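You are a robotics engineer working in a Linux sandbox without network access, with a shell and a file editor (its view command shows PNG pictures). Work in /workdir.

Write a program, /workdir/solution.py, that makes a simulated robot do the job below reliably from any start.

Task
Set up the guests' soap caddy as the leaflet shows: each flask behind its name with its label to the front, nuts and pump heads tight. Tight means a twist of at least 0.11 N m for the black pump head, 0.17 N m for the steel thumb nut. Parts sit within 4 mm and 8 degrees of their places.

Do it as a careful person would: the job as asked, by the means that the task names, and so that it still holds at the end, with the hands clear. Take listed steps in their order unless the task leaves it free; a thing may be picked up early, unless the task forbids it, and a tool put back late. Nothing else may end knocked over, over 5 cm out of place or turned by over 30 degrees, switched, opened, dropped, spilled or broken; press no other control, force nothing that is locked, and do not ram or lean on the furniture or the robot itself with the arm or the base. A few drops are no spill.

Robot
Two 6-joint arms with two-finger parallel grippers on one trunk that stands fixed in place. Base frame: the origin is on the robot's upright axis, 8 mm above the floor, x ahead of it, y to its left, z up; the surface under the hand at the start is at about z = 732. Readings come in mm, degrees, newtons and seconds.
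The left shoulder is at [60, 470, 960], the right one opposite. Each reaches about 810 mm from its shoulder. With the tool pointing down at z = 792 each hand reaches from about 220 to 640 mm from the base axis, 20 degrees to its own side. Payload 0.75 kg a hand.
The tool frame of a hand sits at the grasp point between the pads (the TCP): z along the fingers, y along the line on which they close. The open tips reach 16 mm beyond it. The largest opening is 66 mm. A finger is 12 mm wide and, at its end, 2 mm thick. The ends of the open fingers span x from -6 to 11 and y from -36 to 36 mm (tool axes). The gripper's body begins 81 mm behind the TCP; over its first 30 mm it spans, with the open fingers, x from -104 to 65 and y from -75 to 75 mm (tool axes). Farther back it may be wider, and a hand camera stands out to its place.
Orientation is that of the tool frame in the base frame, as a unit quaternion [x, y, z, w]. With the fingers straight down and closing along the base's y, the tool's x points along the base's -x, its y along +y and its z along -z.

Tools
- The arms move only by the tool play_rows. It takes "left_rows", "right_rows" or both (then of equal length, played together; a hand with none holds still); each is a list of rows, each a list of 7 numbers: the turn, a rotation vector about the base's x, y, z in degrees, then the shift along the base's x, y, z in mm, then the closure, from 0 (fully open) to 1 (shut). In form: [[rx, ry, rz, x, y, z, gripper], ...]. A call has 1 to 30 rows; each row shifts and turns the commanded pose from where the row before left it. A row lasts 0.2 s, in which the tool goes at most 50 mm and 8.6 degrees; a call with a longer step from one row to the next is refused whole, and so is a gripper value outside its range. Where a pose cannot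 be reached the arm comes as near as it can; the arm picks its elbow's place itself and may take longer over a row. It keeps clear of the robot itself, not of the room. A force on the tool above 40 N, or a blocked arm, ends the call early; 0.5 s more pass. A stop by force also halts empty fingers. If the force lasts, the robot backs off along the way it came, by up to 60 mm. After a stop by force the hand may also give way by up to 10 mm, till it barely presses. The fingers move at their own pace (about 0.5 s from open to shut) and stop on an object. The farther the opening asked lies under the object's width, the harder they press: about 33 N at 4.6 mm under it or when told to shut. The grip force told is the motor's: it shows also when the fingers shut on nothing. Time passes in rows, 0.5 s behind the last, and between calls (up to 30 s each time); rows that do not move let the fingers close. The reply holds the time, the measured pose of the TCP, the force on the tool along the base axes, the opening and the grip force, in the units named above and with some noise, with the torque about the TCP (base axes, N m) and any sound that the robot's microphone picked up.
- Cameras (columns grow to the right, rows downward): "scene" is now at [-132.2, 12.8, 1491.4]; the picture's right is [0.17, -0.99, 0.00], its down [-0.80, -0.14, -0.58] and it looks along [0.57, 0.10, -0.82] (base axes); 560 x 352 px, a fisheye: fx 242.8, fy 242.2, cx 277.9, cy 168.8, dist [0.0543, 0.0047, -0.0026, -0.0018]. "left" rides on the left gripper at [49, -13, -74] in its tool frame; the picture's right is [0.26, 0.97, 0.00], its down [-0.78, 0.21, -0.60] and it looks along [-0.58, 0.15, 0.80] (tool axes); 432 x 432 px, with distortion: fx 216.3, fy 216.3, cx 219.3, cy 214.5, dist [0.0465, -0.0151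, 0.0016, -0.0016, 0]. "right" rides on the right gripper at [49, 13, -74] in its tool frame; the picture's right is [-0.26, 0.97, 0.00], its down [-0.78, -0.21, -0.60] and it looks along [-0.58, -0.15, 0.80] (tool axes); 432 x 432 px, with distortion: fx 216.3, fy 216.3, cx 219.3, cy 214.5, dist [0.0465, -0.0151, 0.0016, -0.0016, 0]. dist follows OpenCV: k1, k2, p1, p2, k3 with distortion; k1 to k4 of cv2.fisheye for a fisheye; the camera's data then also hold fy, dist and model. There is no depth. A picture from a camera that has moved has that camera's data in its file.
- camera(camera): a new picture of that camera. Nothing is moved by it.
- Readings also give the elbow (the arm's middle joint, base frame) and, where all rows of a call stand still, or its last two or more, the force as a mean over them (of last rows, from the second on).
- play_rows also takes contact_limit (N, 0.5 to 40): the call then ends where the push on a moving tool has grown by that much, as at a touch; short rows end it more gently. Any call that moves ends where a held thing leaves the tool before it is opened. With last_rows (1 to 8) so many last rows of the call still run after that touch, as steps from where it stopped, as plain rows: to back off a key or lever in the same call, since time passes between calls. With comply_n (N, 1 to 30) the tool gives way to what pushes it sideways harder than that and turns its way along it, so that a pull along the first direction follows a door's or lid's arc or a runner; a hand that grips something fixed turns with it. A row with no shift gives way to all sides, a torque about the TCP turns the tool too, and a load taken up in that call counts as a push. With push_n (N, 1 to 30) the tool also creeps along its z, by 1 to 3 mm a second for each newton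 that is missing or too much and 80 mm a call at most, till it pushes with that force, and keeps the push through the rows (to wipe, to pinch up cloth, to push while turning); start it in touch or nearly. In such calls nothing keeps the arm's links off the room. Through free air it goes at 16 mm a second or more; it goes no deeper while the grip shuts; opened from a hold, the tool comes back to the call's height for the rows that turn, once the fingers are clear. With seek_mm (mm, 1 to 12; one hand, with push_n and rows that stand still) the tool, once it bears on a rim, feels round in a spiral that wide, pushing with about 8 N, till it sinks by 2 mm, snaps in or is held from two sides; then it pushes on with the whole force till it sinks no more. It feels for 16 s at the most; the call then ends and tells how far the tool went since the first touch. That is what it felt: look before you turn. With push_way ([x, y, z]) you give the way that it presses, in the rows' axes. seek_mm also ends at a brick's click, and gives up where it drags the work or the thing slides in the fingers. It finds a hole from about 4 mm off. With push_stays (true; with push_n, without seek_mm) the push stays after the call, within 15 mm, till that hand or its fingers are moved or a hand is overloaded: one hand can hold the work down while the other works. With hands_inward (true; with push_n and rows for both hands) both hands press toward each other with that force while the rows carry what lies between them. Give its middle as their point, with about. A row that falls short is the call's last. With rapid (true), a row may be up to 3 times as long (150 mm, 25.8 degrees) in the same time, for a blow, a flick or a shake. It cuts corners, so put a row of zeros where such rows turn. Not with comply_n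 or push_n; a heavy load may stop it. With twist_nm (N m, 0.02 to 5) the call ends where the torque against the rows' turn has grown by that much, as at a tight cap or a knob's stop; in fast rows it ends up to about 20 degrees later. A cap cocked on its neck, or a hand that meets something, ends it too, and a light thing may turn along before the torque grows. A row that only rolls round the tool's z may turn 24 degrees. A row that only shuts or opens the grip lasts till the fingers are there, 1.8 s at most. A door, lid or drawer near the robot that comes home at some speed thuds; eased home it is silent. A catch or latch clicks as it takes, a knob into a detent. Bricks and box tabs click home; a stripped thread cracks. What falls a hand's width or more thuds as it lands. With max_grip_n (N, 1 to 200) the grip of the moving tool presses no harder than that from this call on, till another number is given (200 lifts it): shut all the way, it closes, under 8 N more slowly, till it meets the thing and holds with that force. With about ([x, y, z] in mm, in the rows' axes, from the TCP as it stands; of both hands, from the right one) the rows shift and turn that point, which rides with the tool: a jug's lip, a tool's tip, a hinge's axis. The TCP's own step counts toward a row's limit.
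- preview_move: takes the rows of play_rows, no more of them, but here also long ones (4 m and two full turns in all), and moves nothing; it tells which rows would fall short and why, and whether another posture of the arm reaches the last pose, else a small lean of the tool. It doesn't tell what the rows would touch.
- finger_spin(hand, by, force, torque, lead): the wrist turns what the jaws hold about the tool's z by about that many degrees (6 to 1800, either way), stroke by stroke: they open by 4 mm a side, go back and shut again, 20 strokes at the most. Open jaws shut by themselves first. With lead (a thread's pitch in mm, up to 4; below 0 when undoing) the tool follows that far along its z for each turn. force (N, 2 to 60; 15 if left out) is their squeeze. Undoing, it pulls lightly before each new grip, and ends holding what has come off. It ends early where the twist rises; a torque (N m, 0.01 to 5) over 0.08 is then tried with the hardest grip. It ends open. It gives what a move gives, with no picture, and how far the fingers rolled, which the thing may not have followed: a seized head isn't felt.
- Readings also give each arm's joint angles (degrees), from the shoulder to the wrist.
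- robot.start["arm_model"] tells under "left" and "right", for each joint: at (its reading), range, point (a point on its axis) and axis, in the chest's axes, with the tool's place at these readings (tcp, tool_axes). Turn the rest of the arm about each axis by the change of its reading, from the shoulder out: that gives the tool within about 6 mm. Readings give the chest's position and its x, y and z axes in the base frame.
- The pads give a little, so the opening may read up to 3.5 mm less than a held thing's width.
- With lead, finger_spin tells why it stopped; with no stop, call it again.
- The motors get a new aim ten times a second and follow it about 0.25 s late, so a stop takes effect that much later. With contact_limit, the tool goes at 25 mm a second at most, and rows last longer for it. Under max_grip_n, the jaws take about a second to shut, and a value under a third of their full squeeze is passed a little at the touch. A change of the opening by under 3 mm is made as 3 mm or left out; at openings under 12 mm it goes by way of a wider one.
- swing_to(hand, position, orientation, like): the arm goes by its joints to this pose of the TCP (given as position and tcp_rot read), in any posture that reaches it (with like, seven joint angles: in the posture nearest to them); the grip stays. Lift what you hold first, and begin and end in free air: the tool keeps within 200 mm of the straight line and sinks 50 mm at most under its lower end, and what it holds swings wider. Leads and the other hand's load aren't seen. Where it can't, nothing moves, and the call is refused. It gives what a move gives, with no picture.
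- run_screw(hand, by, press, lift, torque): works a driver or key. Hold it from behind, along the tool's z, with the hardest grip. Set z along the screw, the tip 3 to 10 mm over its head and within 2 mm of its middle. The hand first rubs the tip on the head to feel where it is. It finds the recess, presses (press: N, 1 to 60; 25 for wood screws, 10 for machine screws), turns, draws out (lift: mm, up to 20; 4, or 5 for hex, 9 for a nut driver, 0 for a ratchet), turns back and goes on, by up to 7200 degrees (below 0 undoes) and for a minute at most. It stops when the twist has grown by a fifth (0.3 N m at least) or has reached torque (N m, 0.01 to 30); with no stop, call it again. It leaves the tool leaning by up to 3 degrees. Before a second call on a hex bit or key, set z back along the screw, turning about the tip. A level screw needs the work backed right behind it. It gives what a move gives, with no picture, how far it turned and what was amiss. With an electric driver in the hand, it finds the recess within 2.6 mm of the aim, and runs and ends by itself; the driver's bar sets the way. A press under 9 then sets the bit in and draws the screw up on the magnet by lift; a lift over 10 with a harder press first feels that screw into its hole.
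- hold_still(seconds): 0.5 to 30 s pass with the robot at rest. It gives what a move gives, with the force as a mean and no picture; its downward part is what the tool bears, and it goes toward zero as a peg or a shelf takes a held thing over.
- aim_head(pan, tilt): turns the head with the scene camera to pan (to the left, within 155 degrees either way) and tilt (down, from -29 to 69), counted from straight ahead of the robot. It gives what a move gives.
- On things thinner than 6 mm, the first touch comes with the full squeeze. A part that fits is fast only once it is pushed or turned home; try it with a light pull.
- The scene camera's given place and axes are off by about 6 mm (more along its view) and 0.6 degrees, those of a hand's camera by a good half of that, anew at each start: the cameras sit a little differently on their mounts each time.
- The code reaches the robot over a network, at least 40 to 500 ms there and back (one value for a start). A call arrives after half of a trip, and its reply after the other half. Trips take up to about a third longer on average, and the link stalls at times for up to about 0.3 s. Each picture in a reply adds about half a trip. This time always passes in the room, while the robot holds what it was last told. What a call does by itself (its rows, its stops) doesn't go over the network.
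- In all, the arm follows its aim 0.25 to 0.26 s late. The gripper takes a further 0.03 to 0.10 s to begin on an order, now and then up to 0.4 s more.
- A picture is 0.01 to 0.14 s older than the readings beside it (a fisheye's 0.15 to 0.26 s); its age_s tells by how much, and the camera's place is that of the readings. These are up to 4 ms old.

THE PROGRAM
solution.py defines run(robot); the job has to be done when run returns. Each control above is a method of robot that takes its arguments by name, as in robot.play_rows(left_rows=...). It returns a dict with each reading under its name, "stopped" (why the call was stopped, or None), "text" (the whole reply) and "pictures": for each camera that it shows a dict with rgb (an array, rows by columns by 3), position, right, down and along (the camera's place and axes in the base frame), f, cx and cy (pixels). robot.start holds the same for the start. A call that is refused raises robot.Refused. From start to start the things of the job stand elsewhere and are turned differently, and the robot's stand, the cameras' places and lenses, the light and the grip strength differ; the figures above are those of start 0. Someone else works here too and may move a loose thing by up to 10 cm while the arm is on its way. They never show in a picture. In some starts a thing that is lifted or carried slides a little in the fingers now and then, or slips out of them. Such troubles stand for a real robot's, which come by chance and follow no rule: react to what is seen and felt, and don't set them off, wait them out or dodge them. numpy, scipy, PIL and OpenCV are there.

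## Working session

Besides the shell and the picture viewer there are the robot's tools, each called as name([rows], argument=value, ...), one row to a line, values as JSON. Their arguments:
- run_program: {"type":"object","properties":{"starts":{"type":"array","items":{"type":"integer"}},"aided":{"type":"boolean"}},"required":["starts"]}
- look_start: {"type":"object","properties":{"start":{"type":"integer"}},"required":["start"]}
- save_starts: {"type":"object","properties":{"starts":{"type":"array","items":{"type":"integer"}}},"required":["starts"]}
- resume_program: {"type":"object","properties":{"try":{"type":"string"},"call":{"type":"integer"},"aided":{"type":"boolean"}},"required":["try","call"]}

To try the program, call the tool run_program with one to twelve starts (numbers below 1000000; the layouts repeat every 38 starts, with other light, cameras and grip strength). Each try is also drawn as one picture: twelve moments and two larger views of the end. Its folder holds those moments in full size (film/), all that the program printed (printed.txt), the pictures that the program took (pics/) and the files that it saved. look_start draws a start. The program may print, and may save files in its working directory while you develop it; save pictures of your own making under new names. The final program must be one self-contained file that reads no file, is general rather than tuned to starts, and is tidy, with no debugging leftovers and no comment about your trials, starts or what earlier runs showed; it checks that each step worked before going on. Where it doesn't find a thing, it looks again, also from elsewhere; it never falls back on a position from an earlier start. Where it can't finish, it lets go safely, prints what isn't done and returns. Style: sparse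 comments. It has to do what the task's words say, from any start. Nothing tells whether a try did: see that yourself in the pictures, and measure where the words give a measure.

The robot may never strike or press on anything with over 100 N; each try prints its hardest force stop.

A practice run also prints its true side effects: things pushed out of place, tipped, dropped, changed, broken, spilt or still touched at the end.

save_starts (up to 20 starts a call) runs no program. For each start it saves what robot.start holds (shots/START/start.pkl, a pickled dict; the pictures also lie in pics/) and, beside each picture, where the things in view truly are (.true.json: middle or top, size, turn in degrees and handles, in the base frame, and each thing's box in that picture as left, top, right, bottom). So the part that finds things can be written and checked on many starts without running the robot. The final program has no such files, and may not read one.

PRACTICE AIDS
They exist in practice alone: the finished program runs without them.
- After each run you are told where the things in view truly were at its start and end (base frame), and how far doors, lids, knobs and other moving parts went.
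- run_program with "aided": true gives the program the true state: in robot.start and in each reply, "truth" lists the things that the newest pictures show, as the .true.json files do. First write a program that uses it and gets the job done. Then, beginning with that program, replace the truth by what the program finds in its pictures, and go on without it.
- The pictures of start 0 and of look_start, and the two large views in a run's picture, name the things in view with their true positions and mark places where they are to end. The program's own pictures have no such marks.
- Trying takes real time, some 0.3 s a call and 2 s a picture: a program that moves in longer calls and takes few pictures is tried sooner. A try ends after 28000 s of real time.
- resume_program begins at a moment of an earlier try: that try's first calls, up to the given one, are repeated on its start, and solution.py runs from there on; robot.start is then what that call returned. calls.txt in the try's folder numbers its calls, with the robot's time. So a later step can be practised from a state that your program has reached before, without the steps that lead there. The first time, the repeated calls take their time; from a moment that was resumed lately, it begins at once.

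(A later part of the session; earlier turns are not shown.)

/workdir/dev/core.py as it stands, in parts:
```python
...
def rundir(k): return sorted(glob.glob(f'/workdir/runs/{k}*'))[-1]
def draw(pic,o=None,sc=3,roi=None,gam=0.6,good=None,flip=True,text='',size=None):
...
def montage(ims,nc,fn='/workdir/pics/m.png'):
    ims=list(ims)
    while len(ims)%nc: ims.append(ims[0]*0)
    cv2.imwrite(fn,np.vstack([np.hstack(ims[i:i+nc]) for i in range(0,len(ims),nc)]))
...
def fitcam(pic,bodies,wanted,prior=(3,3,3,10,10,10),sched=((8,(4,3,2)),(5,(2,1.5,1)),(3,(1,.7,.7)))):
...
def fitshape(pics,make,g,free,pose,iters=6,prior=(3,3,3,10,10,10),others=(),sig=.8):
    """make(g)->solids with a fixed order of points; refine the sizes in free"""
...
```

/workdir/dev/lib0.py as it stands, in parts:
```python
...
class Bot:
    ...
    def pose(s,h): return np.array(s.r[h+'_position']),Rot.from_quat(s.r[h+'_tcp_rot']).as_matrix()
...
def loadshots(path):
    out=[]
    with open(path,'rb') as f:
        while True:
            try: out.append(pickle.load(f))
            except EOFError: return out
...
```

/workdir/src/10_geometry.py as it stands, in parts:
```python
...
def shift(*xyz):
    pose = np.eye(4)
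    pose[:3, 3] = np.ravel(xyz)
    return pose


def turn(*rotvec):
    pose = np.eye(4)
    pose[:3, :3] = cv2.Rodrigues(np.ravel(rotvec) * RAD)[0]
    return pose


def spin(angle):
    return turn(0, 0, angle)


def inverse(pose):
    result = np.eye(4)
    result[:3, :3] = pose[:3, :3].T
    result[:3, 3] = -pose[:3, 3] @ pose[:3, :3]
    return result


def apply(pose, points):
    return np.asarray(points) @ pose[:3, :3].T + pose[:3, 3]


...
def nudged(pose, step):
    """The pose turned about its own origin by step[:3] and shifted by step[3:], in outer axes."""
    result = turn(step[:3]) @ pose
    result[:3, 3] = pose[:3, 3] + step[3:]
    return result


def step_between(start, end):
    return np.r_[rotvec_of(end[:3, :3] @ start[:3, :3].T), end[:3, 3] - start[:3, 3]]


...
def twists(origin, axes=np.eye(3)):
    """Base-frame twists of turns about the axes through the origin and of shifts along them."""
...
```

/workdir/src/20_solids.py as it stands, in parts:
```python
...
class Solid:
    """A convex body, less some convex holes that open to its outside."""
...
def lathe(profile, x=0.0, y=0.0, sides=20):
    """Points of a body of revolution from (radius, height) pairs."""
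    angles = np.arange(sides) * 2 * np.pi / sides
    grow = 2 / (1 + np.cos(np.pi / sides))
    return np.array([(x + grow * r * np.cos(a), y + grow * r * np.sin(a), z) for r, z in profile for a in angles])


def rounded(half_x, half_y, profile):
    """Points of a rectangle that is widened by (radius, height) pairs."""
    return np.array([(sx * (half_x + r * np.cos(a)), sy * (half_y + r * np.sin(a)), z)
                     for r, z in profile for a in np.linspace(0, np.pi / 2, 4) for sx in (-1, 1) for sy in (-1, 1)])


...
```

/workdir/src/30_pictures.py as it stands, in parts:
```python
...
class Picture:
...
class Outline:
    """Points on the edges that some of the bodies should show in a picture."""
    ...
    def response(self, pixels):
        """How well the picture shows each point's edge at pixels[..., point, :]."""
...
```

```bash
cd /workdir && ls -la --time-style=full-iso runs/008_start9/solution.py runs/008_start9/shots.pkl runs/008_start33/solution.py runs/008_start33/shots.pkl | cut -c30-; cat >> src/30_pictures.py <<'E'

    def search(self, spread, rng):
        """The best match among the moves spread @ z; spread[point] holds twists, z is standard normal."""
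        levers = np.cross(np.eye(3), self.points[:, None]).transpose(0, 2, 1)
        moves = np.concatenate([self.motion @ levers, self.motion], axis=2) @ spread
        _, sizes, ways = np.linalg.svd(moves.reshape(-1, moves.shape[2]) / np.sqrt(len(moves)), full_matrices=False)
        ways, sizes = ways[sizes > 0.7], sizes[sizes > 0.7]
        if len(sizes) == 0 or sizes[0] < 1.5:
            return np.zeros(spread.shape[2])
        cell = 1.5 if sizes[0] > 8 else 1.0
        half = int(min(3 * sizes[0] + 3, 60) / cell)
        grid = np.stack(np.mgrid[-half:half + 1, -half:half + 1], axis=-1) * cell
        strength, askew = self.response((self.pixels + grid[:, :, None]).astype(np.float32))
        clear = np.maximum(strength - 1.5 * askew - self.picture.grain, 0)
        table = (clear / (clear + 0.03) * self.weight).astype(np.float32)
        moves = (moves @ ways.T / cell).astype(np.float32)
        tries = np.r_[np.zeros((1, len(sizes))), rng.normal(size=(int(min(30 * sizes[0] ** 2, 6000)), len(sizes))) * 1.2]
        for slack, kept in ((3, 60), (1, 30), (0, 15), (0, 1)):
            slack = min(slack, int(sizes[0] / 3))
            loose = cv2.dilate(table, np.ones((2 * slack + 1,) * 2)).reshape(table.shape)
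            i, j = (np.clip(np.rint(tries @ moves[:, k].T).astype(int) + half, 0, 2 * half) for k in (0, 1))
            score = loose[i, j, np.arange(len(moves))].mean(1) - 0.002 * np.sum(tries ** 2, axis=1)
            best = tries[np.argsort(-score)[:kept]]
            jitter = np.minimum((slack + 0.7) * cell / sizes, 1) / np.sqrt(len(sizes)) * 1.3
            tries = np.r_[best, np.repeat(best, 30, axis=0) + rng.normal(size=(30 * len(best), len(sizes))) * jitter]
        return best[0] @ ways
E
cd dev && cat >> core.py <<'E'
RNG=np.random.default_rng(0)
def coarse(pic,bodies,wanted,prior=(2.5,2.5,2.5,8,8,8)):
    o=Outline(pic,bodies,wanted,6)
    o=Outline(pic,bodies,wanted,max(3,6*len(o.points)/130))
    if len(o.points)<10: return
    L=np.diag(prior); z=o.search(np.broadcast_to(-twists(pic.pose[:3,3])@L,(len(o.points),6,6)),RNG)
    pic.pose=nudged(pic.pose,L@z)
MOUNT0={'left':shift(48.3,-12.55,-74.45)@turn(-31.2,-23.98,72.4),'right':shift(49.5,13.3,-73.35)@turn(-25.72,-33.3,100.8)}
def finger_pts(w):
    sec=lambda x0,x1,y0,y1,z:[(x,y,z) for x in(x0,x1) for y in(y0,y1)]
    s1=sec(-26,16.5,6,24.8,-40.1); a=np.linspace(-np.pi/2,np.pi/4,6)
    V=[np.array(sec(-4.8,4.8,.4,.6,16)+s1),np.array(s1+[(-31.6,y,-56.9) for y in(7.8,26.3)]+[(13+10.3*np.cos(t),y,-49.3+10.3*np.sin(t)) for t in a for y in(7.8,26.2)]),box((-21.7,15),(7.8,26.3),(-72,-56.9))]
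    return [(v+[0,w/2,0])*[1,sg,1] for sg in(-1,1) for v in V]
def mask(pic,w,mount=None,grow=17):
    m=np.zeros(pic.free.shape,np.uint8)
    for v in finger_pts(w):
        loc=apply(inverse(MOUNT0[pic.camera] if mount is None else mount),v); uv=loc[:,:2]/loc[:,2:]*pic.focal*1.015+pic.centre
        cv2.fillConvexPoly(m,cv2.convexHull(uv.round().astype(np.int32)),1)
    pic.free*=1-cv2.dilate(m,np.ones((grow,grow)))
def truths(S):
    T={}
    for s in S:
        for t in s['truth'] or []: T[(t['name'],tuple(t['centre']))]=t
    return list(T.values())
def tpose(t): return shift(*t['centre'][:2],t['foot_top_z'][0])@spin(t['yaw'])
E
cat > g_mount.py <<'E'
from core import *
ims=[]
for h in HANDS:
    D=[]
    for s in range(40):
        d=pickle.load(open(f'../shots/{s}/start.pkl','rb')); p=Picture(h,d['pictures'][h]); p.given_pose=p.pose=MOUNT0[h]
        V=finger_pts(66); B=[([Solid(v,drawn=i%3==0) for i,v in enumerate(V)],np.eye(4))]
        coarse(p,B,[0],(.1,.1,.1,3.5,3.5,4.5)); o,w,dd=fitcam(p,B,[0],(.3,.3,.3,4,4,4))
        D.append(np.r_[step_between(p.given_pose,p.pose),w.mean(),np.sqrt((w*dd**2).sum()/w.sum())])
        if s<4: ims.append(draw(p,o,1.1,good=w))
    D=np.array(D); print(h,'mean',D.mean(0),'sd',D.std(0),'min',D.min(0),'max',D.max(0)); print(D[35]); print(np.sqrt(np.diag(np.linalg.inv(p.H))))
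    print((D[:,3:6]@MOUNT0[h][:3,:3]).std(0))
montage(ims,4)
E
time timeout 300 python3 g_mount.py
```

```text
1587 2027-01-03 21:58:50.560507080 +0000 runs/008_start33/shots.pkl
1666 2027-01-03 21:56:55.203416372 +0000 runs/008_start33/solution.py
2723 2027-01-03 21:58:40.328506706 +0000 runs/008_start9/shots.pkl
1666 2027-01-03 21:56:55.004620184 +0000 runs/008_start9/solution.py
left mean [-0.23 -0.08 -0.3  -3.62 -1.23  0.6   0.7   0.33] sd [0.16 0.18 0.19 2.88 2.1  2.91 0.06 0.03] min [-0.61 -0.6  -0.75 -9.81 -6.05 -5.16  0.57  0.27] max [0.13 0.37 0.07 4.37 4.85 6.08 0.82 0.39]
[-0.14 -0.14 -0.2  -1.51 -2.1   3.17  0.66  0.29]
[0.16 0.12 0.1  0.13 0.29 0.21]
[1.99 1.81 3.73]
right mean [ 0.11 -0.05  0.24 -4.11 -0.31 -1.87  0.72  0.35] sd [0.19 0.17 0.19 2.94 2.05 3.51 0.05 0.03] min [-0.26 -0.45 -0.15 -8.79 -4.73 -9.48  0.64  0.27] max [0.51 0.27 0.68 5.12 2.57 4.08 0.82 0.41]
[ 0.36 -0.11  0.1  -4.59 -2.88 -3.56  0.74  0.35]
[0.19 0.14 0.16 0.16 0.44 0.23]
[1.89 1.77 4.3 ]
real	0m5.551s
user	0m10.109s
sys	0m0.550s
```

```bash
cd /workdir/dev && sed -i 's/return \[(v+\[0,w\/2,0\])\*\[1,sg,1\]/return [(v+[3.8,w\/2,0.3])*[1,sg,1]/' core.py && cat >> core.py <<'E'
def mountfit(S,h):
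    D=[]
    for s in [s for s in S if s['hand']==h][:6]:
        p=Picture(h,s['pic']); p.given_pose=p.pose=MOUNT0[h]
        B=[([Solid(v,drawn=i%3==0) for i,v in enumerate(finger_pts(s['r'][h+'_grip_width']))],np.eye(4))]
        coarse(p,B,[0],(.1,.1,.1,3.5,3.5,4.5)); fitcam(p,B,[0],(.3,.3,.3,4,4,4)); D.append(step_between(p.given_pose,p.pose))
    return nudged(MOUNT0[h],np.median(D,axis=0)) if D else None
def getpics(run):
    S=loadshots(rundir(run)+'/shots.pkl'); M={h:mountfit(S,h) for h in HANDS}; P=[]
    for s in S:
        if s['hand']=='scene': continue
        p=Picture(s['hand'],s['pic']); p.mount=M[p.camera]; p.read=p.pose@inverse(MOUNT0[p.camera]); p.given_pose=p.pose=p.read@p.mount
        mask(p,s['r'][p.camera+'_grip_width'],p.mount,9); p.tag=s['tag']; p.truth=s['truth']; p.run=run; P.append(p)
    return P,truths(S)
E
cat > shapes.py <<'E'
from core import *
def caddy(g):
    G=type('G',(),g); s=[Solid(box(G.bx,G.by,(G.z0,G.zb)))]
    s.append(Solid(box(G.rox,(G.ry0,G.ry1),(G.zb,G.zr)),holes=[Solid(box(G.rix,(G.riy0,G.riy1),(G.zb,G.zr)))]))
    for i,c in zip((-1,0,1),('teal','pink','orange')):
        o=vec(i*62,G.py,0)
        s.append(Solid(box(G.ho,G.ho,(G.zb,G.zp))+o,holes=[Solid(box(G.hi,G.hi,(G.zb,G.zp))+o)]))
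        s.append(Solid(box(G.tx,(-G.ho-.3,-G.ho),(G.t0,G.t1))+o,c))
    for i in(-1,1):
        s.append(Solid(lathe([(G.rp,G.zb),(G.rp,G.zpost-1),(G.rp-1,G.zpost)],i*G.px,G.ppy),'steel'))
        s.append(Solid(lathe([(G.rs,G.zpost),(G.rs,G.zs-1),(G.rs-1,G.zs)],i*G.px,G.ppy),'steel'))
    return s
GC=dict(bx=126,by=55,z0=0,zb=6,rox=90,ry0=-53.5,ry1=-7.5,zr=12,rix=87,riy0=-50.5,riy1=-11,py=25,ho=26.5,hi=24.5,zp=42,tx=23,t0=34,t1=39,rp=6.3,zpost=130,px=112,ppy=25,rs=3,zs=146)
def plate(g):
    G=type('G',(),g)
    return [Solid(box(G.x,G.y,(G.z0,6)),'steel',[Solid(lathe([(r,G.z0),(r,6)],x)) for x,r in[(-G.sp,G.r),(0,G.r),(G.sp,G.r),(-112,G.rs),(112,G.rs)]])]
GP=dict(x=124,y=21,z0=0,sp=62,r=14,rs=4.5)
def dish(g):
    G=type('G',(),g)
    return [Solid(rounded(G.x-G.c,G.y-G.c,[(G.c-G.b,0),(G.c,G.zm),(G.c,14)]),'steel',[Solid(rounded(G.x-G.c,G.y-G.c,[(G.c-G.w2,G.zf),(G.c-G.w,14)]))])]
GD=dict(x=85,y=18,c=4,b=1,zm=3,w=1.5,w2=2,zf=2)
def flask(g,c='teal'):
    G=type('G',(),g); h=G.x-G.c
    body=np.r_[rounded(h,h,[(G.c-2,0),(G.c,3),(G.c,G.z1),(G.c-G.i2,G.z2)]),rounded(G.h3,G.h3,[(4,G.z3)])]
    return [Solid(body,c),Solid(lathe([(G.rn,G.z3),(G.rn,142)]),c,[Solid(lathe([(G.ri,G.z3),(G.ri,142)]))]),Solid(lathe([(G.ri,140),(G.ri,141.9)])[:,:],'black',drawn=False),Solid(box(G.lx,(-G.x-.2,-G.x),(G.l0,G.l1)),'label')]
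GF=dict(x=22.5,c=6,z1=114,i2=1.5,z2=119,h3=13,z3=122,rn=12,ri=9,lx=16,l0=45,l1=100)
def nut(g):
    G=type('G',(),g)
    return [Solid(lathe([(G.r,G.z0),(G.r,14.5),(G.rt,15.5)]),'steel'),Solid(lathe([(G.rb,0),(G.rb,G.z0)]),'steel',drawn=False)]
GN=dict(r=12,z0=4,rt=11.5,rb=7)
def pump(g,o=(0,0,0)):
    G=type('G',(),g)
    return [Solid(lathe([(G.r,0),(G.r,G.z1),(G.r2,G.z2),(G.r3,G.z3)])+o),Solid(lathe([(G.rs,G.z3),(G.rs,G.h0)])+o),Solid(lathe([(G.rh,G.h0),(G.rh,G.h1-1.5),(G.rh-1.5,G.h1)])+o),
        Solid(np.r_[box(G.nw,(-5,-4),(G.n0,G.n1)),box(G.nw,(G.ny,G.ny+.1),(G.n2,G.n3))]+o),Solid(np.r_[box(G.nw,(G.ny,G.ny+.1),(G.n2,G.n3)),box(G.nw2,(G.ey,G.ey+.1),(G.ez,G.ez+.1)),box(G.nw2,(G.fy,G.fy+.1),(G.fz,G.fz+.1))]+o),Solid(lathe([(G.rt,G.zt),(G.rt,0)],sides=10)+o,'grey')]
GU=dict(r=16,z1=16,r2=13,z2=20,r3=7,z3=23,rs=5,h0=36,rh=10,h1=48,nw=3,n0=40,n1=46,ny=-24,n2=39,n3=45,nw2=2.5,ey=-30,ez=40,fy=-27,fz=36,rt=2,zt=-98)
def stand(g):
    G=type('G',(),g)
    return [Solid(box(G.bx,G.by,(0,G.zb)),'grey'),Solid(box(G.tx,G.ty,(G.tz,G.top)),'grey')]+[Solid(box((sg*G.l0,sg*G.l1),G.ly,(G.zb,G.tz)),'grey') for sg in(-1,1)]
GS=dict(bx=95,by=40,zb=5,tx=95,ty=18,tz=108,top=114,l0=89,l1=95,ly=18)
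def full(g): return stand(g)+[s for i in(-1,0,1) for s in pump(g,(i*62,0,g['top']))]
E
cat > g_all.py <<'E'
from shapes import *
out={}
ALL=[];TS=[]
for run in['008_start9','008_start33','008_start17','008_start13']:
    P,T=getpics(run); B=[]
    for t in T:
        n=t['name']
        if 'bottle' in n: B.insert(0,(caddy(GC),tpose(t)))
        if 'flask' in n: B.append((flask(GF,n.split()[0]),tpose(t)))
        if 'lock' in n: B.append((plate(GP),tpose(t)))
    for p in P:
        coarse(p,B,range(len(B))); o,w,d=fitcam(p,B,range(len(B)))
        print(run,p.camera,p.tag,step_between(p.read,p.pose@inverse(p.mount)),len(w),w.mean().round(2))
        p.B=B; p.T=T
    out[run]=[(p.camera,p.tag,p.read,p.mount,p.pose,p.H) for p in P]
    ALL+=[p for p in P if p.tag=='v'][::2]
pickle.dump(out,open('poses.pkl','wb'))
out=fitshape(ALL,caddy,GC,[k for k in GC if k!='zs'],[p.B[0][1] for p in ALL],5)
E
time timeout 500 python3 g_all.py > o.txt; grep -E "start9|start17" o.txt; tail -1 o.txt
```

```text
008_start9 left v [-2.11  1.99 -0.17 -0.33 -0.32  3.6 ] 704 0.52
008_start9 left v [-2.15  1.82 -0.27  0.1  -0.21  7.84] 795 0.6
008_start9 left v [-2.74  1.71  0.09  2.3   1.38  6.06] 715 0.52
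008_start9 left v [-1.08  3.17  0.42 -0.52  1.6   3.66] 694 0.58
008_start9 left v [-1.1   3.   -0.47  0.15  0.78  2.  ] 685 0.59
008_start9 left v [-1.96  1.62  0.14 -2.98 -0.06  4.15] 808 0.48
008_start9 left v [-1.72  2.64  0.29 -0.54  0.65  1.35] 736 0.56
008_start9 left b [-1.74  2.48  0.27 -1.14  1.12  0.9 ] 743 0.56
008_start9 left b [-1.81  2.69  0.28 -0.39  0.96  1.27] 806 0.57
008_start9 left b [-1.82  2.6   0.28 -0.55  1.23  0.85] 798 0.57
008_start9 left b [-1.68  2.67  0.3  -0.66  0.67  1.49] 732 0.55
008_start9 left v [-1.77  3.04  0.06  1.05  2.42  5.76] 780 0.6
008_start9 left v [-2.09  2.32 -0.1   0.49  1.21  4.62] 666 0.52
008_start9 left v [-2.14  2.27  0.31 -0.53  3.18  4.45] 662 0.52
008_start9 left v [-2.1   2.14 -0.27 -0.32  0.74  5.16] 613 0.55
008_start9 left v [-2.46  1.84  0.48 -3.21  1.26  3.79] 739 0.5
008_start9 left v [-1.58  1.82  0.76  0.11 -0.75  5.89] 682 0.61
008_start9 left v [-1.26  2.96  0.1  -0.9   1.97  2.7 ] 887 0.57
008_start9 left b [-1.27  2.98  0.09 -0.77  2.28  3.17] 898 0.57
008_start9 left b [-1.37  2.97  0.16 -0.87  2.61  2.65] 912 0.57
008_start9 left b [-1.37  3.04  0.11 -0.65  2.72  2.92] 902 0.57
008_start9 left b [-1.26  2.94  0.12 -0.94  2.15  2.99] 895 0.57
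008_start9 right v [ 1.07  2.82 -1.79  1.29 -4.53 -1.4 ] 858 0.65
008_start9 right v [ 1.25  2.01 -1.86  0.14 -4.86 -1.57] 660 0.64
008_start9 right v [ 1.08  2.45 -1.63  0.73 -3.25 -1.26] 663 0.65
008_start9 right v [ 1.78  2.13 -1.05  5.13 -2.81 -2.37] 845 0.6
008_start9 right v [ 1.19  2.23 -1.67  0.04 -1.67  1.01] 805 0.68
008_start9 right v [ 1.24  2.88 -1.22  4.8  -2.75 -1.06] 814 0.6
008_start9 right v [ 1.61  2.37 -1.48  2.27 -2.83 -0.53] 1023 0.61
008_start9 right b [ 1.57  2.45 -1.48  2.77 -2.93 -0.45] 1027 0.63
008_start9 right b [ 1.61  2.38 -1.49  2.67 -2.86 -0.54] 1021 0.62
008_start9 right b [ 1.65  2.45 -1.5   2.93 -3.32 -0.37] 1010 0.63
008_start9 right b [ 2.03  2.35 -1.47  2.44 -5.04 -0.17] 938 0.59
008_start9 right v [ 1.69  2.03 -1.97  1.49 -1.13  0.56] 933 0.6
008_start9 right v [ 2.18  1.79 -0.95  2.63 -3.19 -2.22] 870 0.57
008_start9 right v [ 1.43  1.97 -1.36  1.22 -2.17  1.64] 789 0.65
008_start9 right v [ 1.    2.01 -1.32  0.83 -3.76 -1.14] 608 0.6
008_start9 right v [ 2.16  2.24 -1.29  3.77 -3.31  0.63] 710 0.65
008_start9 right v [ 1.54  2.21 -1.55  0.59 -3.17 -0.77] 699 0.67
008_start9 right v [ 0.76  2.5  -1.6   1.08 -2.12  1.15] 668 0.68
008_start9 right b [ 0.84  2.53 -1.56  1.4  -2.6   1.31] 679 0.69
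008_start9 right b [ 0.8   2.56 -1.62  1.43 -2.31  1.25] 674 0.69
008_start9 right b [ 0.87  2.49 -1.58  0.98 -2.46  1.2 ] 665 0.68
008_start9 right b [ 0.76  2.48 -1.64  1.19 -2.16  1.41] 665 0.69
008_start17 left v [-0.4  -1.85 -0.09 -2.53 -6.02 -3.07] 966 0.52
008_start17 left v [-0.34 -2.    0.69 -4.42 -5.06 -3.17] 814 0.55
008_start17 left v [-0.05 -1.48  0.12 -0.91 -3.42 -1.95] 585 0.61
008_start17 left v [-0.16 -2.23  0.06 -3.97 -3.94 -1.2 ] 730 0.55
008_start17 left v [ 0.32 -1.72  0.36 -1.46 -4.41 -2.57] 731 0.57
008_start17 left v [-0.8  -1.07 -0.6  -1.47 -5.85 -1.84] 819 0.53
008_start17 left v [-0.41 -1.3   0.12 -1.15 -6.47 -2.28] 952 0.57
008_start17 left b [-0.49 -1.13  0.07 -0.26 -6.17 -2.4 ] 976 0.56
008_start17 left b [-0.58 -1.01  0.03  0.07 -5.83 -2.42] 1051 0.54
008_start17 left b [-0.51 -1.09  0.03 -0.2  -5.98 -2.31] 1041 0.53
008_start17 left b [-0.5  -1.18  0.09 -0.56 -6.3  -2.18] 963 0.56
008_start17 left v [-0.36 -2.26 -0.32 -5.27 -7.35 -3.07] 1051 0.56
008_start17 left v [ 0.07  0.11  0.49  7.6  -6.14 -2.36] 768 0.59
{'bx': (127.16, 0.1), 'by': (55.18, 0.05), 'z0': (5.39, 0.38), 'zb': (5.36, 0.35), 'rox': (90.39, 0.14), 'ry0': (-54.51, 0.06), 'ry1': (-6.68, 0.2), 'zr': (15.17, 0.35), 'rix': (86.57, 0.13), 'riy0': (-54.27, 0.06), 'riy1': (-10.91, 0.08), 'py': (25.43, 0.05), 'ho': (26.26, 0.03), 'hi': (25.99, 0.03), 'zp': (43.87, 0.31), 'tx': (22.95, 0.14), 't0': (27.46, 0.43), 't1': (44.02, 0.32), 'rp': (5.88, 0.04), 'zpost': (131.08, 0.39), 'px': (112.24, 0.09), 'ppy': (25.28, 0.09), 'rs': (2.44, 0.08)}
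real	0m22.077s
user	0m33.291s
sys	0m1.347s
```

```bash
cd /workdir && ls -la . dev src runs && cat src/10_geometry.py && cat src/20_solids.py
```

```text
.:
total 36
drwxr-xr-x  8 agent agent 4096 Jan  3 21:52 .
drwxr-xr-x 22 root  root  4096 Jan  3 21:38 ..
drwxr-xr-x  3 agent agent 4096 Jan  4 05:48 dev
drwxr-xr-x  2 agent agent 4096 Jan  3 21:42 pics
drwxr-xr-x 14 agent agent 4096 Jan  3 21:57 runs
drwxr-xr-x 42 agent agent 4096 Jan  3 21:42 shots
-rw-r--r--  1 agent agent 1666 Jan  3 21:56 solution.py
drwxr-xr-x  2 agent agent 4096 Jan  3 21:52 src
drwxr-xr-x  3 agent agent 4096 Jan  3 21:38 start0

dev:
total 148
drwxr-xr-x 3 agent agent  4096 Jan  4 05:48 .
drwxr-xr-x 8 agent agent  4096 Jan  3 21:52 ..
drwxr-xr-x 2 agent agent  4096 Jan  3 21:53 __pycache__
-rw-r--r-- 1 agent agent  1937 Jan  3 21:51 ba0.py
-rw-r--r-- 1 agent agent  7599 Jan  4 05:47 core.py
-rw-r--r-- 1 agent agent   966 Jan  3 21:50 fr.py
-rw-r--r-- 1 agent agent   796 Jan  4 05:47 g_all.py
-rw-r--r-- 1 agent agent  1373 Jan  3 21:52 g_caddy.py
-rw-r--r-- 1 agent agent  3786 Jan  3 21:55 g_finger.py
-rw-r--r-- 1 agent agent   734 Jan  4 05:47 g_mount.py
-rw-r--r-- 1 agent agent  4967 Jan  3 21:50 lib0.py
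-rw-r--r-- 1 agent agent   971 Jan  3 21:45 mont.py
-rw-r--r-- 1 agent agent  7548 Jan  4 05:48 o.txt
-rw-r--r-- 1 agent agent 71737 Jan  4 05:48 poses.pkl
-rw-r--r-- 1 agent agent  3000 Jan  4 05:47 shapes.py
-rw-r--r-- 1 agent agent   576 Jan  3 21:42 tab.py
-rw-r--r-- 1 agent agent   983 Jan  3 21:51 zoom.py

runs:
total 56
drwxr-xr-x 14 agent agent 4096 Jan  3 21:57 .
drwxr-xr-x  8 agent agent 4096 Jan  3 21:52 ..
drwxr-xr-x  3 agent agent 4096 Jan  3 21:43 003_start6
drwxr-xr-x  4 agent agent 4096 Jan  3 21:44 004_start1
drwxr-xr-x  4 agent agent 4096 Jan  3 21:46 005_start1
drwxr-xr-x  4 agent agent 4096 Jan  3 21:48 006_start0
drwxr-xr-x  4 agent agent 4096 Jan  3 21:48 006_start18
drwxr-xr-x  4 agent agent 4096 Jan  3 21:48 006_start5
drwxr-xr-x  4 agent agent 4096 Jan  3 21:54 007_start35
drwxr-xr-x  4 agent agent 4096 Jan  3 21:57 008_start12
drwxr-xr-x  4 agent agent 4096 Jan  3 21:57 008_start13
drwxr-xr-x  4 agent agent 4096 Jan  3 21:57 008_start17
drwxr-xr-x  4 agent agent 4096 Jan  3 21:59 008_start33
drwxr-xr-x  4 agent agent 4096 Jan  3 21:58 008_start9

src:
total 32
drwxr-xr-x 2 agent agent 4096 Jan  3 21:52 .
drwxr-xr-x 8 agent agent 4096 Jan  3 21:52 ..
-rw-r--r-- 1 agent agent 4011 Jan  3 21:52 10_geometry.py
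-rw-r--r-- 1 agent agent 4489 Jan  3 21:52 20_solids.py
-rw-r--r-- 1 agent agent 9480 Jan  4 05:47 30_pictures.py
"""Sets up the soap caddy: drip dish, flasks, lock plate, thumb nuts, pump heads.

Solid models of the parts are fitted to the edges in the pictures. One Kalman filter holds the
places of the parts and the errors of arms and cameras, and the hands are steered by it.
Lengths are in mm, angles in degrees, poses are 4 x 4 matrices.
"""
import itertools

import cv2
import numpy as np
from scipy.spatial import ConvexHull
from scipy.spatial.transform import Rotation

HANDS = ("left", "right")
RAD = np.pi / 180
norm = np.linalg.norm


# ---------------------------------------------------------------- poses and kinematics

def vec(*numbers):
    return np.array(numbers, float)


UP = vec(0, 0, 1)
DOWNWARD = np.diag([-1.0, 1.0, -1.0, 1.0])


def unit(v):
    return v / (norm(v, axis=-1, keepdims=True) + 1e-12)


def wrap(angle, period=360):
    return (angle + period / 2) % period - period / 2


def shift(*xyz):
    pose = np.eye(4)
    pose[:3, 3] = np.ravel(xyz)
    return pose


def turn(*rotvec):
    pose = np.eye(4)
    pose[:3, :3] = cv2.Rodrigues(np.ravel(rotvec) * RAD)[0]
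    return pose


def spin(angle):
    return turn(0, 0, angle)


def inverse(pose):
    result = np.eye(4)
    result[:3, :3] = pose[:3, :3].T
    result[:3, 3] = -pose[:3, 3] @ pose[:3, :3]
    return result


def apply(pose, points):
    return np.asarray(points) @ pose[:3, :3].T + pose[:3, 3]


def rotvec_of(pose):
    return Rotation.from_matrix(pose[:3, :3]).as_rotvec(degrees=True)


def heading(v):
    return np.arctan2(v[1], v[0]) / RAD


def yaw_of(pose):
    return heading(pose[:3, 0])


def tilt_of(pose):
    return np.arccos(np.clip(pose[2, 2], -1, 1)) / RAD


def nudged(pose, step):
    """The pose turned about its own origin by step[:3] and shifted by step[3:], in outer axes."""
    result = turn(step[:3]) @ pose
    result[:3, 3] = pose[:3, 3] + step[3:]
    return result


def step_between(start, end):
    return np.r_[rotvec_of(end[:3, :3] @ start[:3, :3].T), end[:3, 3] - start[:3, 3]]


def raised(pose, height):
    return shift(0, 0, height) @ pose


def twists(origin, axes=np.eye(3)):
    """Base-frame twists of turns about the axes through the origin and of shifts along them."""
    result = np.zeros((6, 6))
    result[:3, :3] = axes * RAD
    result[3:, :3] = np.cross(origin, axes.T).T * RAD
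    result[3:, 3:] = axes
    return result


SHOULDER = {"left": vec(60, 470, 960), "right": vec(60, -470, 960)}
SIDE = {"left": 1, "right": -1}
UPPER_ARM, FOREARM, HAND_LENGTH, ELBOW_BEND = 305.9, 300.0, 199.7, 11.3


def joints_for(hand, pose):
    """The six joint angles (signs as on the right arm) for a tool pose; None if out of reach."""
    wrist = pose[:3, 3] - pose[:3, 2] * HAND_LENGTH - SHOULDER[hand]
    span = norm(wrist)
    if not 60 < span < UPPER_ARM + FOREARM - 0.5:
        return None
    slope = np.arctan2(norm(wrist[:2]), wrist[2]) / RAD
    upper = slope - np.arccos((UPPER_ARM ** 2 + span ** 2 - FOREARM ** 2) / (2 * UPPER_ARM * span)) / RAD
    fore = slope + np.arccos((FOREARM ** 2 + span ** 2 - UPPER_ARM ** 2) / (2 * FOREARM * span)) / RAD
    m = (spin(heading(wrist)) @ turn(0, fore, 0))[:3, :3].T @ pose[:3, :3]
    return vec(heading(wrist), upper - ELBOW_BEND, fore - upper + ELBOW_BEND,
               heading(m[:, 2]), tilt_of(m), heading((-m[2, 0], m[2, 1])))


def arm_frames(hand, q):
    """Frames of the six joints, then the tool's."""
    waist = shift(SHOULDER[hand]) @ spin(q[0])
    upper = waist @ turn(0, q[1] + ELBOW_BEND, 0)
    elbow = upper @ shift(0, 0, UPPER_ARM) @ turn(0, q[2] - ELBOW_BEND, 0)
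    fore = elbow @ shift(0, 0, FOREARM) @ spin(q[3])
    wrist = fore @ turn(0, q[4], 0)
    roll = wrist @ spin(q[5])
    return waist, upper, elbow, fore, wrist, roll, roll @ shift(0, 0, HAND_LENGTH)


def joint_twists(frames):
    axes = np.array([frame[:3, k] for frame, k in zip(frames, (2, 1, 1, 2, 1, 2))])
    points = np.array([frame[:3, 3] for frame in frames[:6]])
    return np.hstack([axes, np.cross(points, axes)]).T * RAD
# ---------------------------------------------------------------- solid models

# Brightness range against the table's, then blueness and greenness.
FINISH = {
    "table": (0.6, 1.1, 0, 0),
    "black": (0.0, 0.15, 0, 0),
    "black top": (0.16, 0.5, 0, 0),
    "steel": (0.3, 2.0, -0.15, 0),
    "grey": (0.55, 1.6, -0.2, 0),
    "label": (0.7, 1.6, -0.3, 0),
    "teal": (0.2, 0.58, 0.35, 0.25),
    "pink": (0.3, 1.0, -0.5, -0.25),
    "orange": (0.3, 1.0, -1.0, 0),
}
FINISHES = list(FINISH)
TONES = np.array(list(FINISH.values()))


class Solid:
    """A convex body, less some convex holes that open to its outside."""

    def __init__(self, points, finish="black", holes=(), drawn=True):
        self.points, self.holes, self.drawn = np.asarray(points, float), holes, drawn
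        self.finish = FINISHES.index(finish)
        hull = ConvexHull(self.points)
        self.planes = np.unique(hull.equations.round(5), axis=0)
        self.middle = (self.points.min(0) + self.points.max(0)) / 2
        self.radius = norm(self.points - self.middle, axis=1).max()
        face, corner = np.nonzero(hull.neighbors > np.arange(len(hull.neighbors))[:, None])
        sides = hull.equations[np.c_[face, hull.neighbors[face, corner]]]
        ends = np.c_[hull.simplices[face, (corner + 1) % 3], hull.simplices[face, (corner + 2) % 3]]
        bend = np.sum(sides[:, 0, :3] * sides[:, 1, :3], axis=1)
        real = bend < 0.9999
        self.sides, self.ends, self.sharp = sides[real], self.points[ends[real]], bend[real] < 0.6

    def edges(self, eye):
        facing = self.sides[..., :3] @ eye + self.sides[..., 3] > 0
        seen = (facing[:, 0] != facing[:, 1]) | (self.sharp & facing[:, 0])
        return np.concatenate([self.ends[seen]] + [hole.ends[hole.sharp] for hole in self.holes])

    def passage(self, eye, rays):
        """Where rays enter and leave, and through which faces."""
        slope = rays @ self.planes[:, :3].T
        reach = -(self.planes[:, :3] @ eye + self.planes[:, 3]) / (slope + 1e-12)
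        entries, exits = np.where(slope < 0, reach, 0), np.where(slope >= 0, reach, np.inf)
        return entries.max(1), exits.min(1), entries.argmax(1), exits.argmin(1)

    def hit(self, eye, rays):
        """Distance along each ray, and the surface's normal there."""
        near, far, face, _ = self.passage(eye, rays)
        normal = self.planes[face, :3]
        for hole in self.holes:
            start, end, _, wall = hole.passage(eye, rays)
            through = (start < near + 0.02) & (end > near)
            near[through], normal[through] = end[through], -hole.planes[wall[through], :3]
        return np.where(near < far - 0.02, near, np.inf), normal


def box(x, y, z):
    """Corner points; x and y are ranges or half widths."""
    return np.array(list(itertools.product(*[(-k, k) if np.isscalar(k) else k for k in (x, y, z)])), float)


def lathe(profile, x=0.0, y=0.0, sides=20):
    """Points of a body of revolution from (radius, height) pairs."""
    angles = np.arange(sides) * 2 * np.pi / sides
    grow = 2 / (1 + np.cos(np.pi / sides))
    return np.array([(x + grow * r * np.cos(a), y + grow * r * np.sin(a), z) for r, z in profile for a in angles])


def rounded(half_x, half_y, profile):
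    """Points of a rectangle that is widened by (radius, height) pairs."""
    return np.array([(sx * (half_x + r * np.cos(a)), sy * (half_y + r * np.sin(a)), z)
                     for r, z in profile for a in np.linspace(0, np.pi / 2, 4) for sx in (-1, 1) for sy in (-1, 1)])


def cast(bodies, eye, rays):
    """For rays from the eye into (solids, pose) bodies: distance, finish and number of the body hit."""
    depth, finish, owner = np.full(len(rays), np.inf), np.zeros(len(rays), int), np.full(len(rays), -1)
    for number, (solids, pose) in enumerate(bodies):
        local_eye, local_rays = apply(inverse(pose), eye), rays @ pose[:3, :3]
        for solid in solids:
            offset = solid.middle - local_eye
            close = np.nonzero((local_rays @ offset) ** 2 > offset @ offset - solid.radius ** 2)[0]
            if len(close):
                reach, normal = solid.hit(local_eye, local_rays[close])
                nearer = reach < depth[close]
                lit = (normal[nearer] @ pose[2, :3] > 0.8) & (FINISHES[solid.finish] == "black")
                close = close[nearer]
                depth[close], finish[close], owner[close] = reach[nearer], solid.finish + lit, number
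    return depth, finish, owner
```

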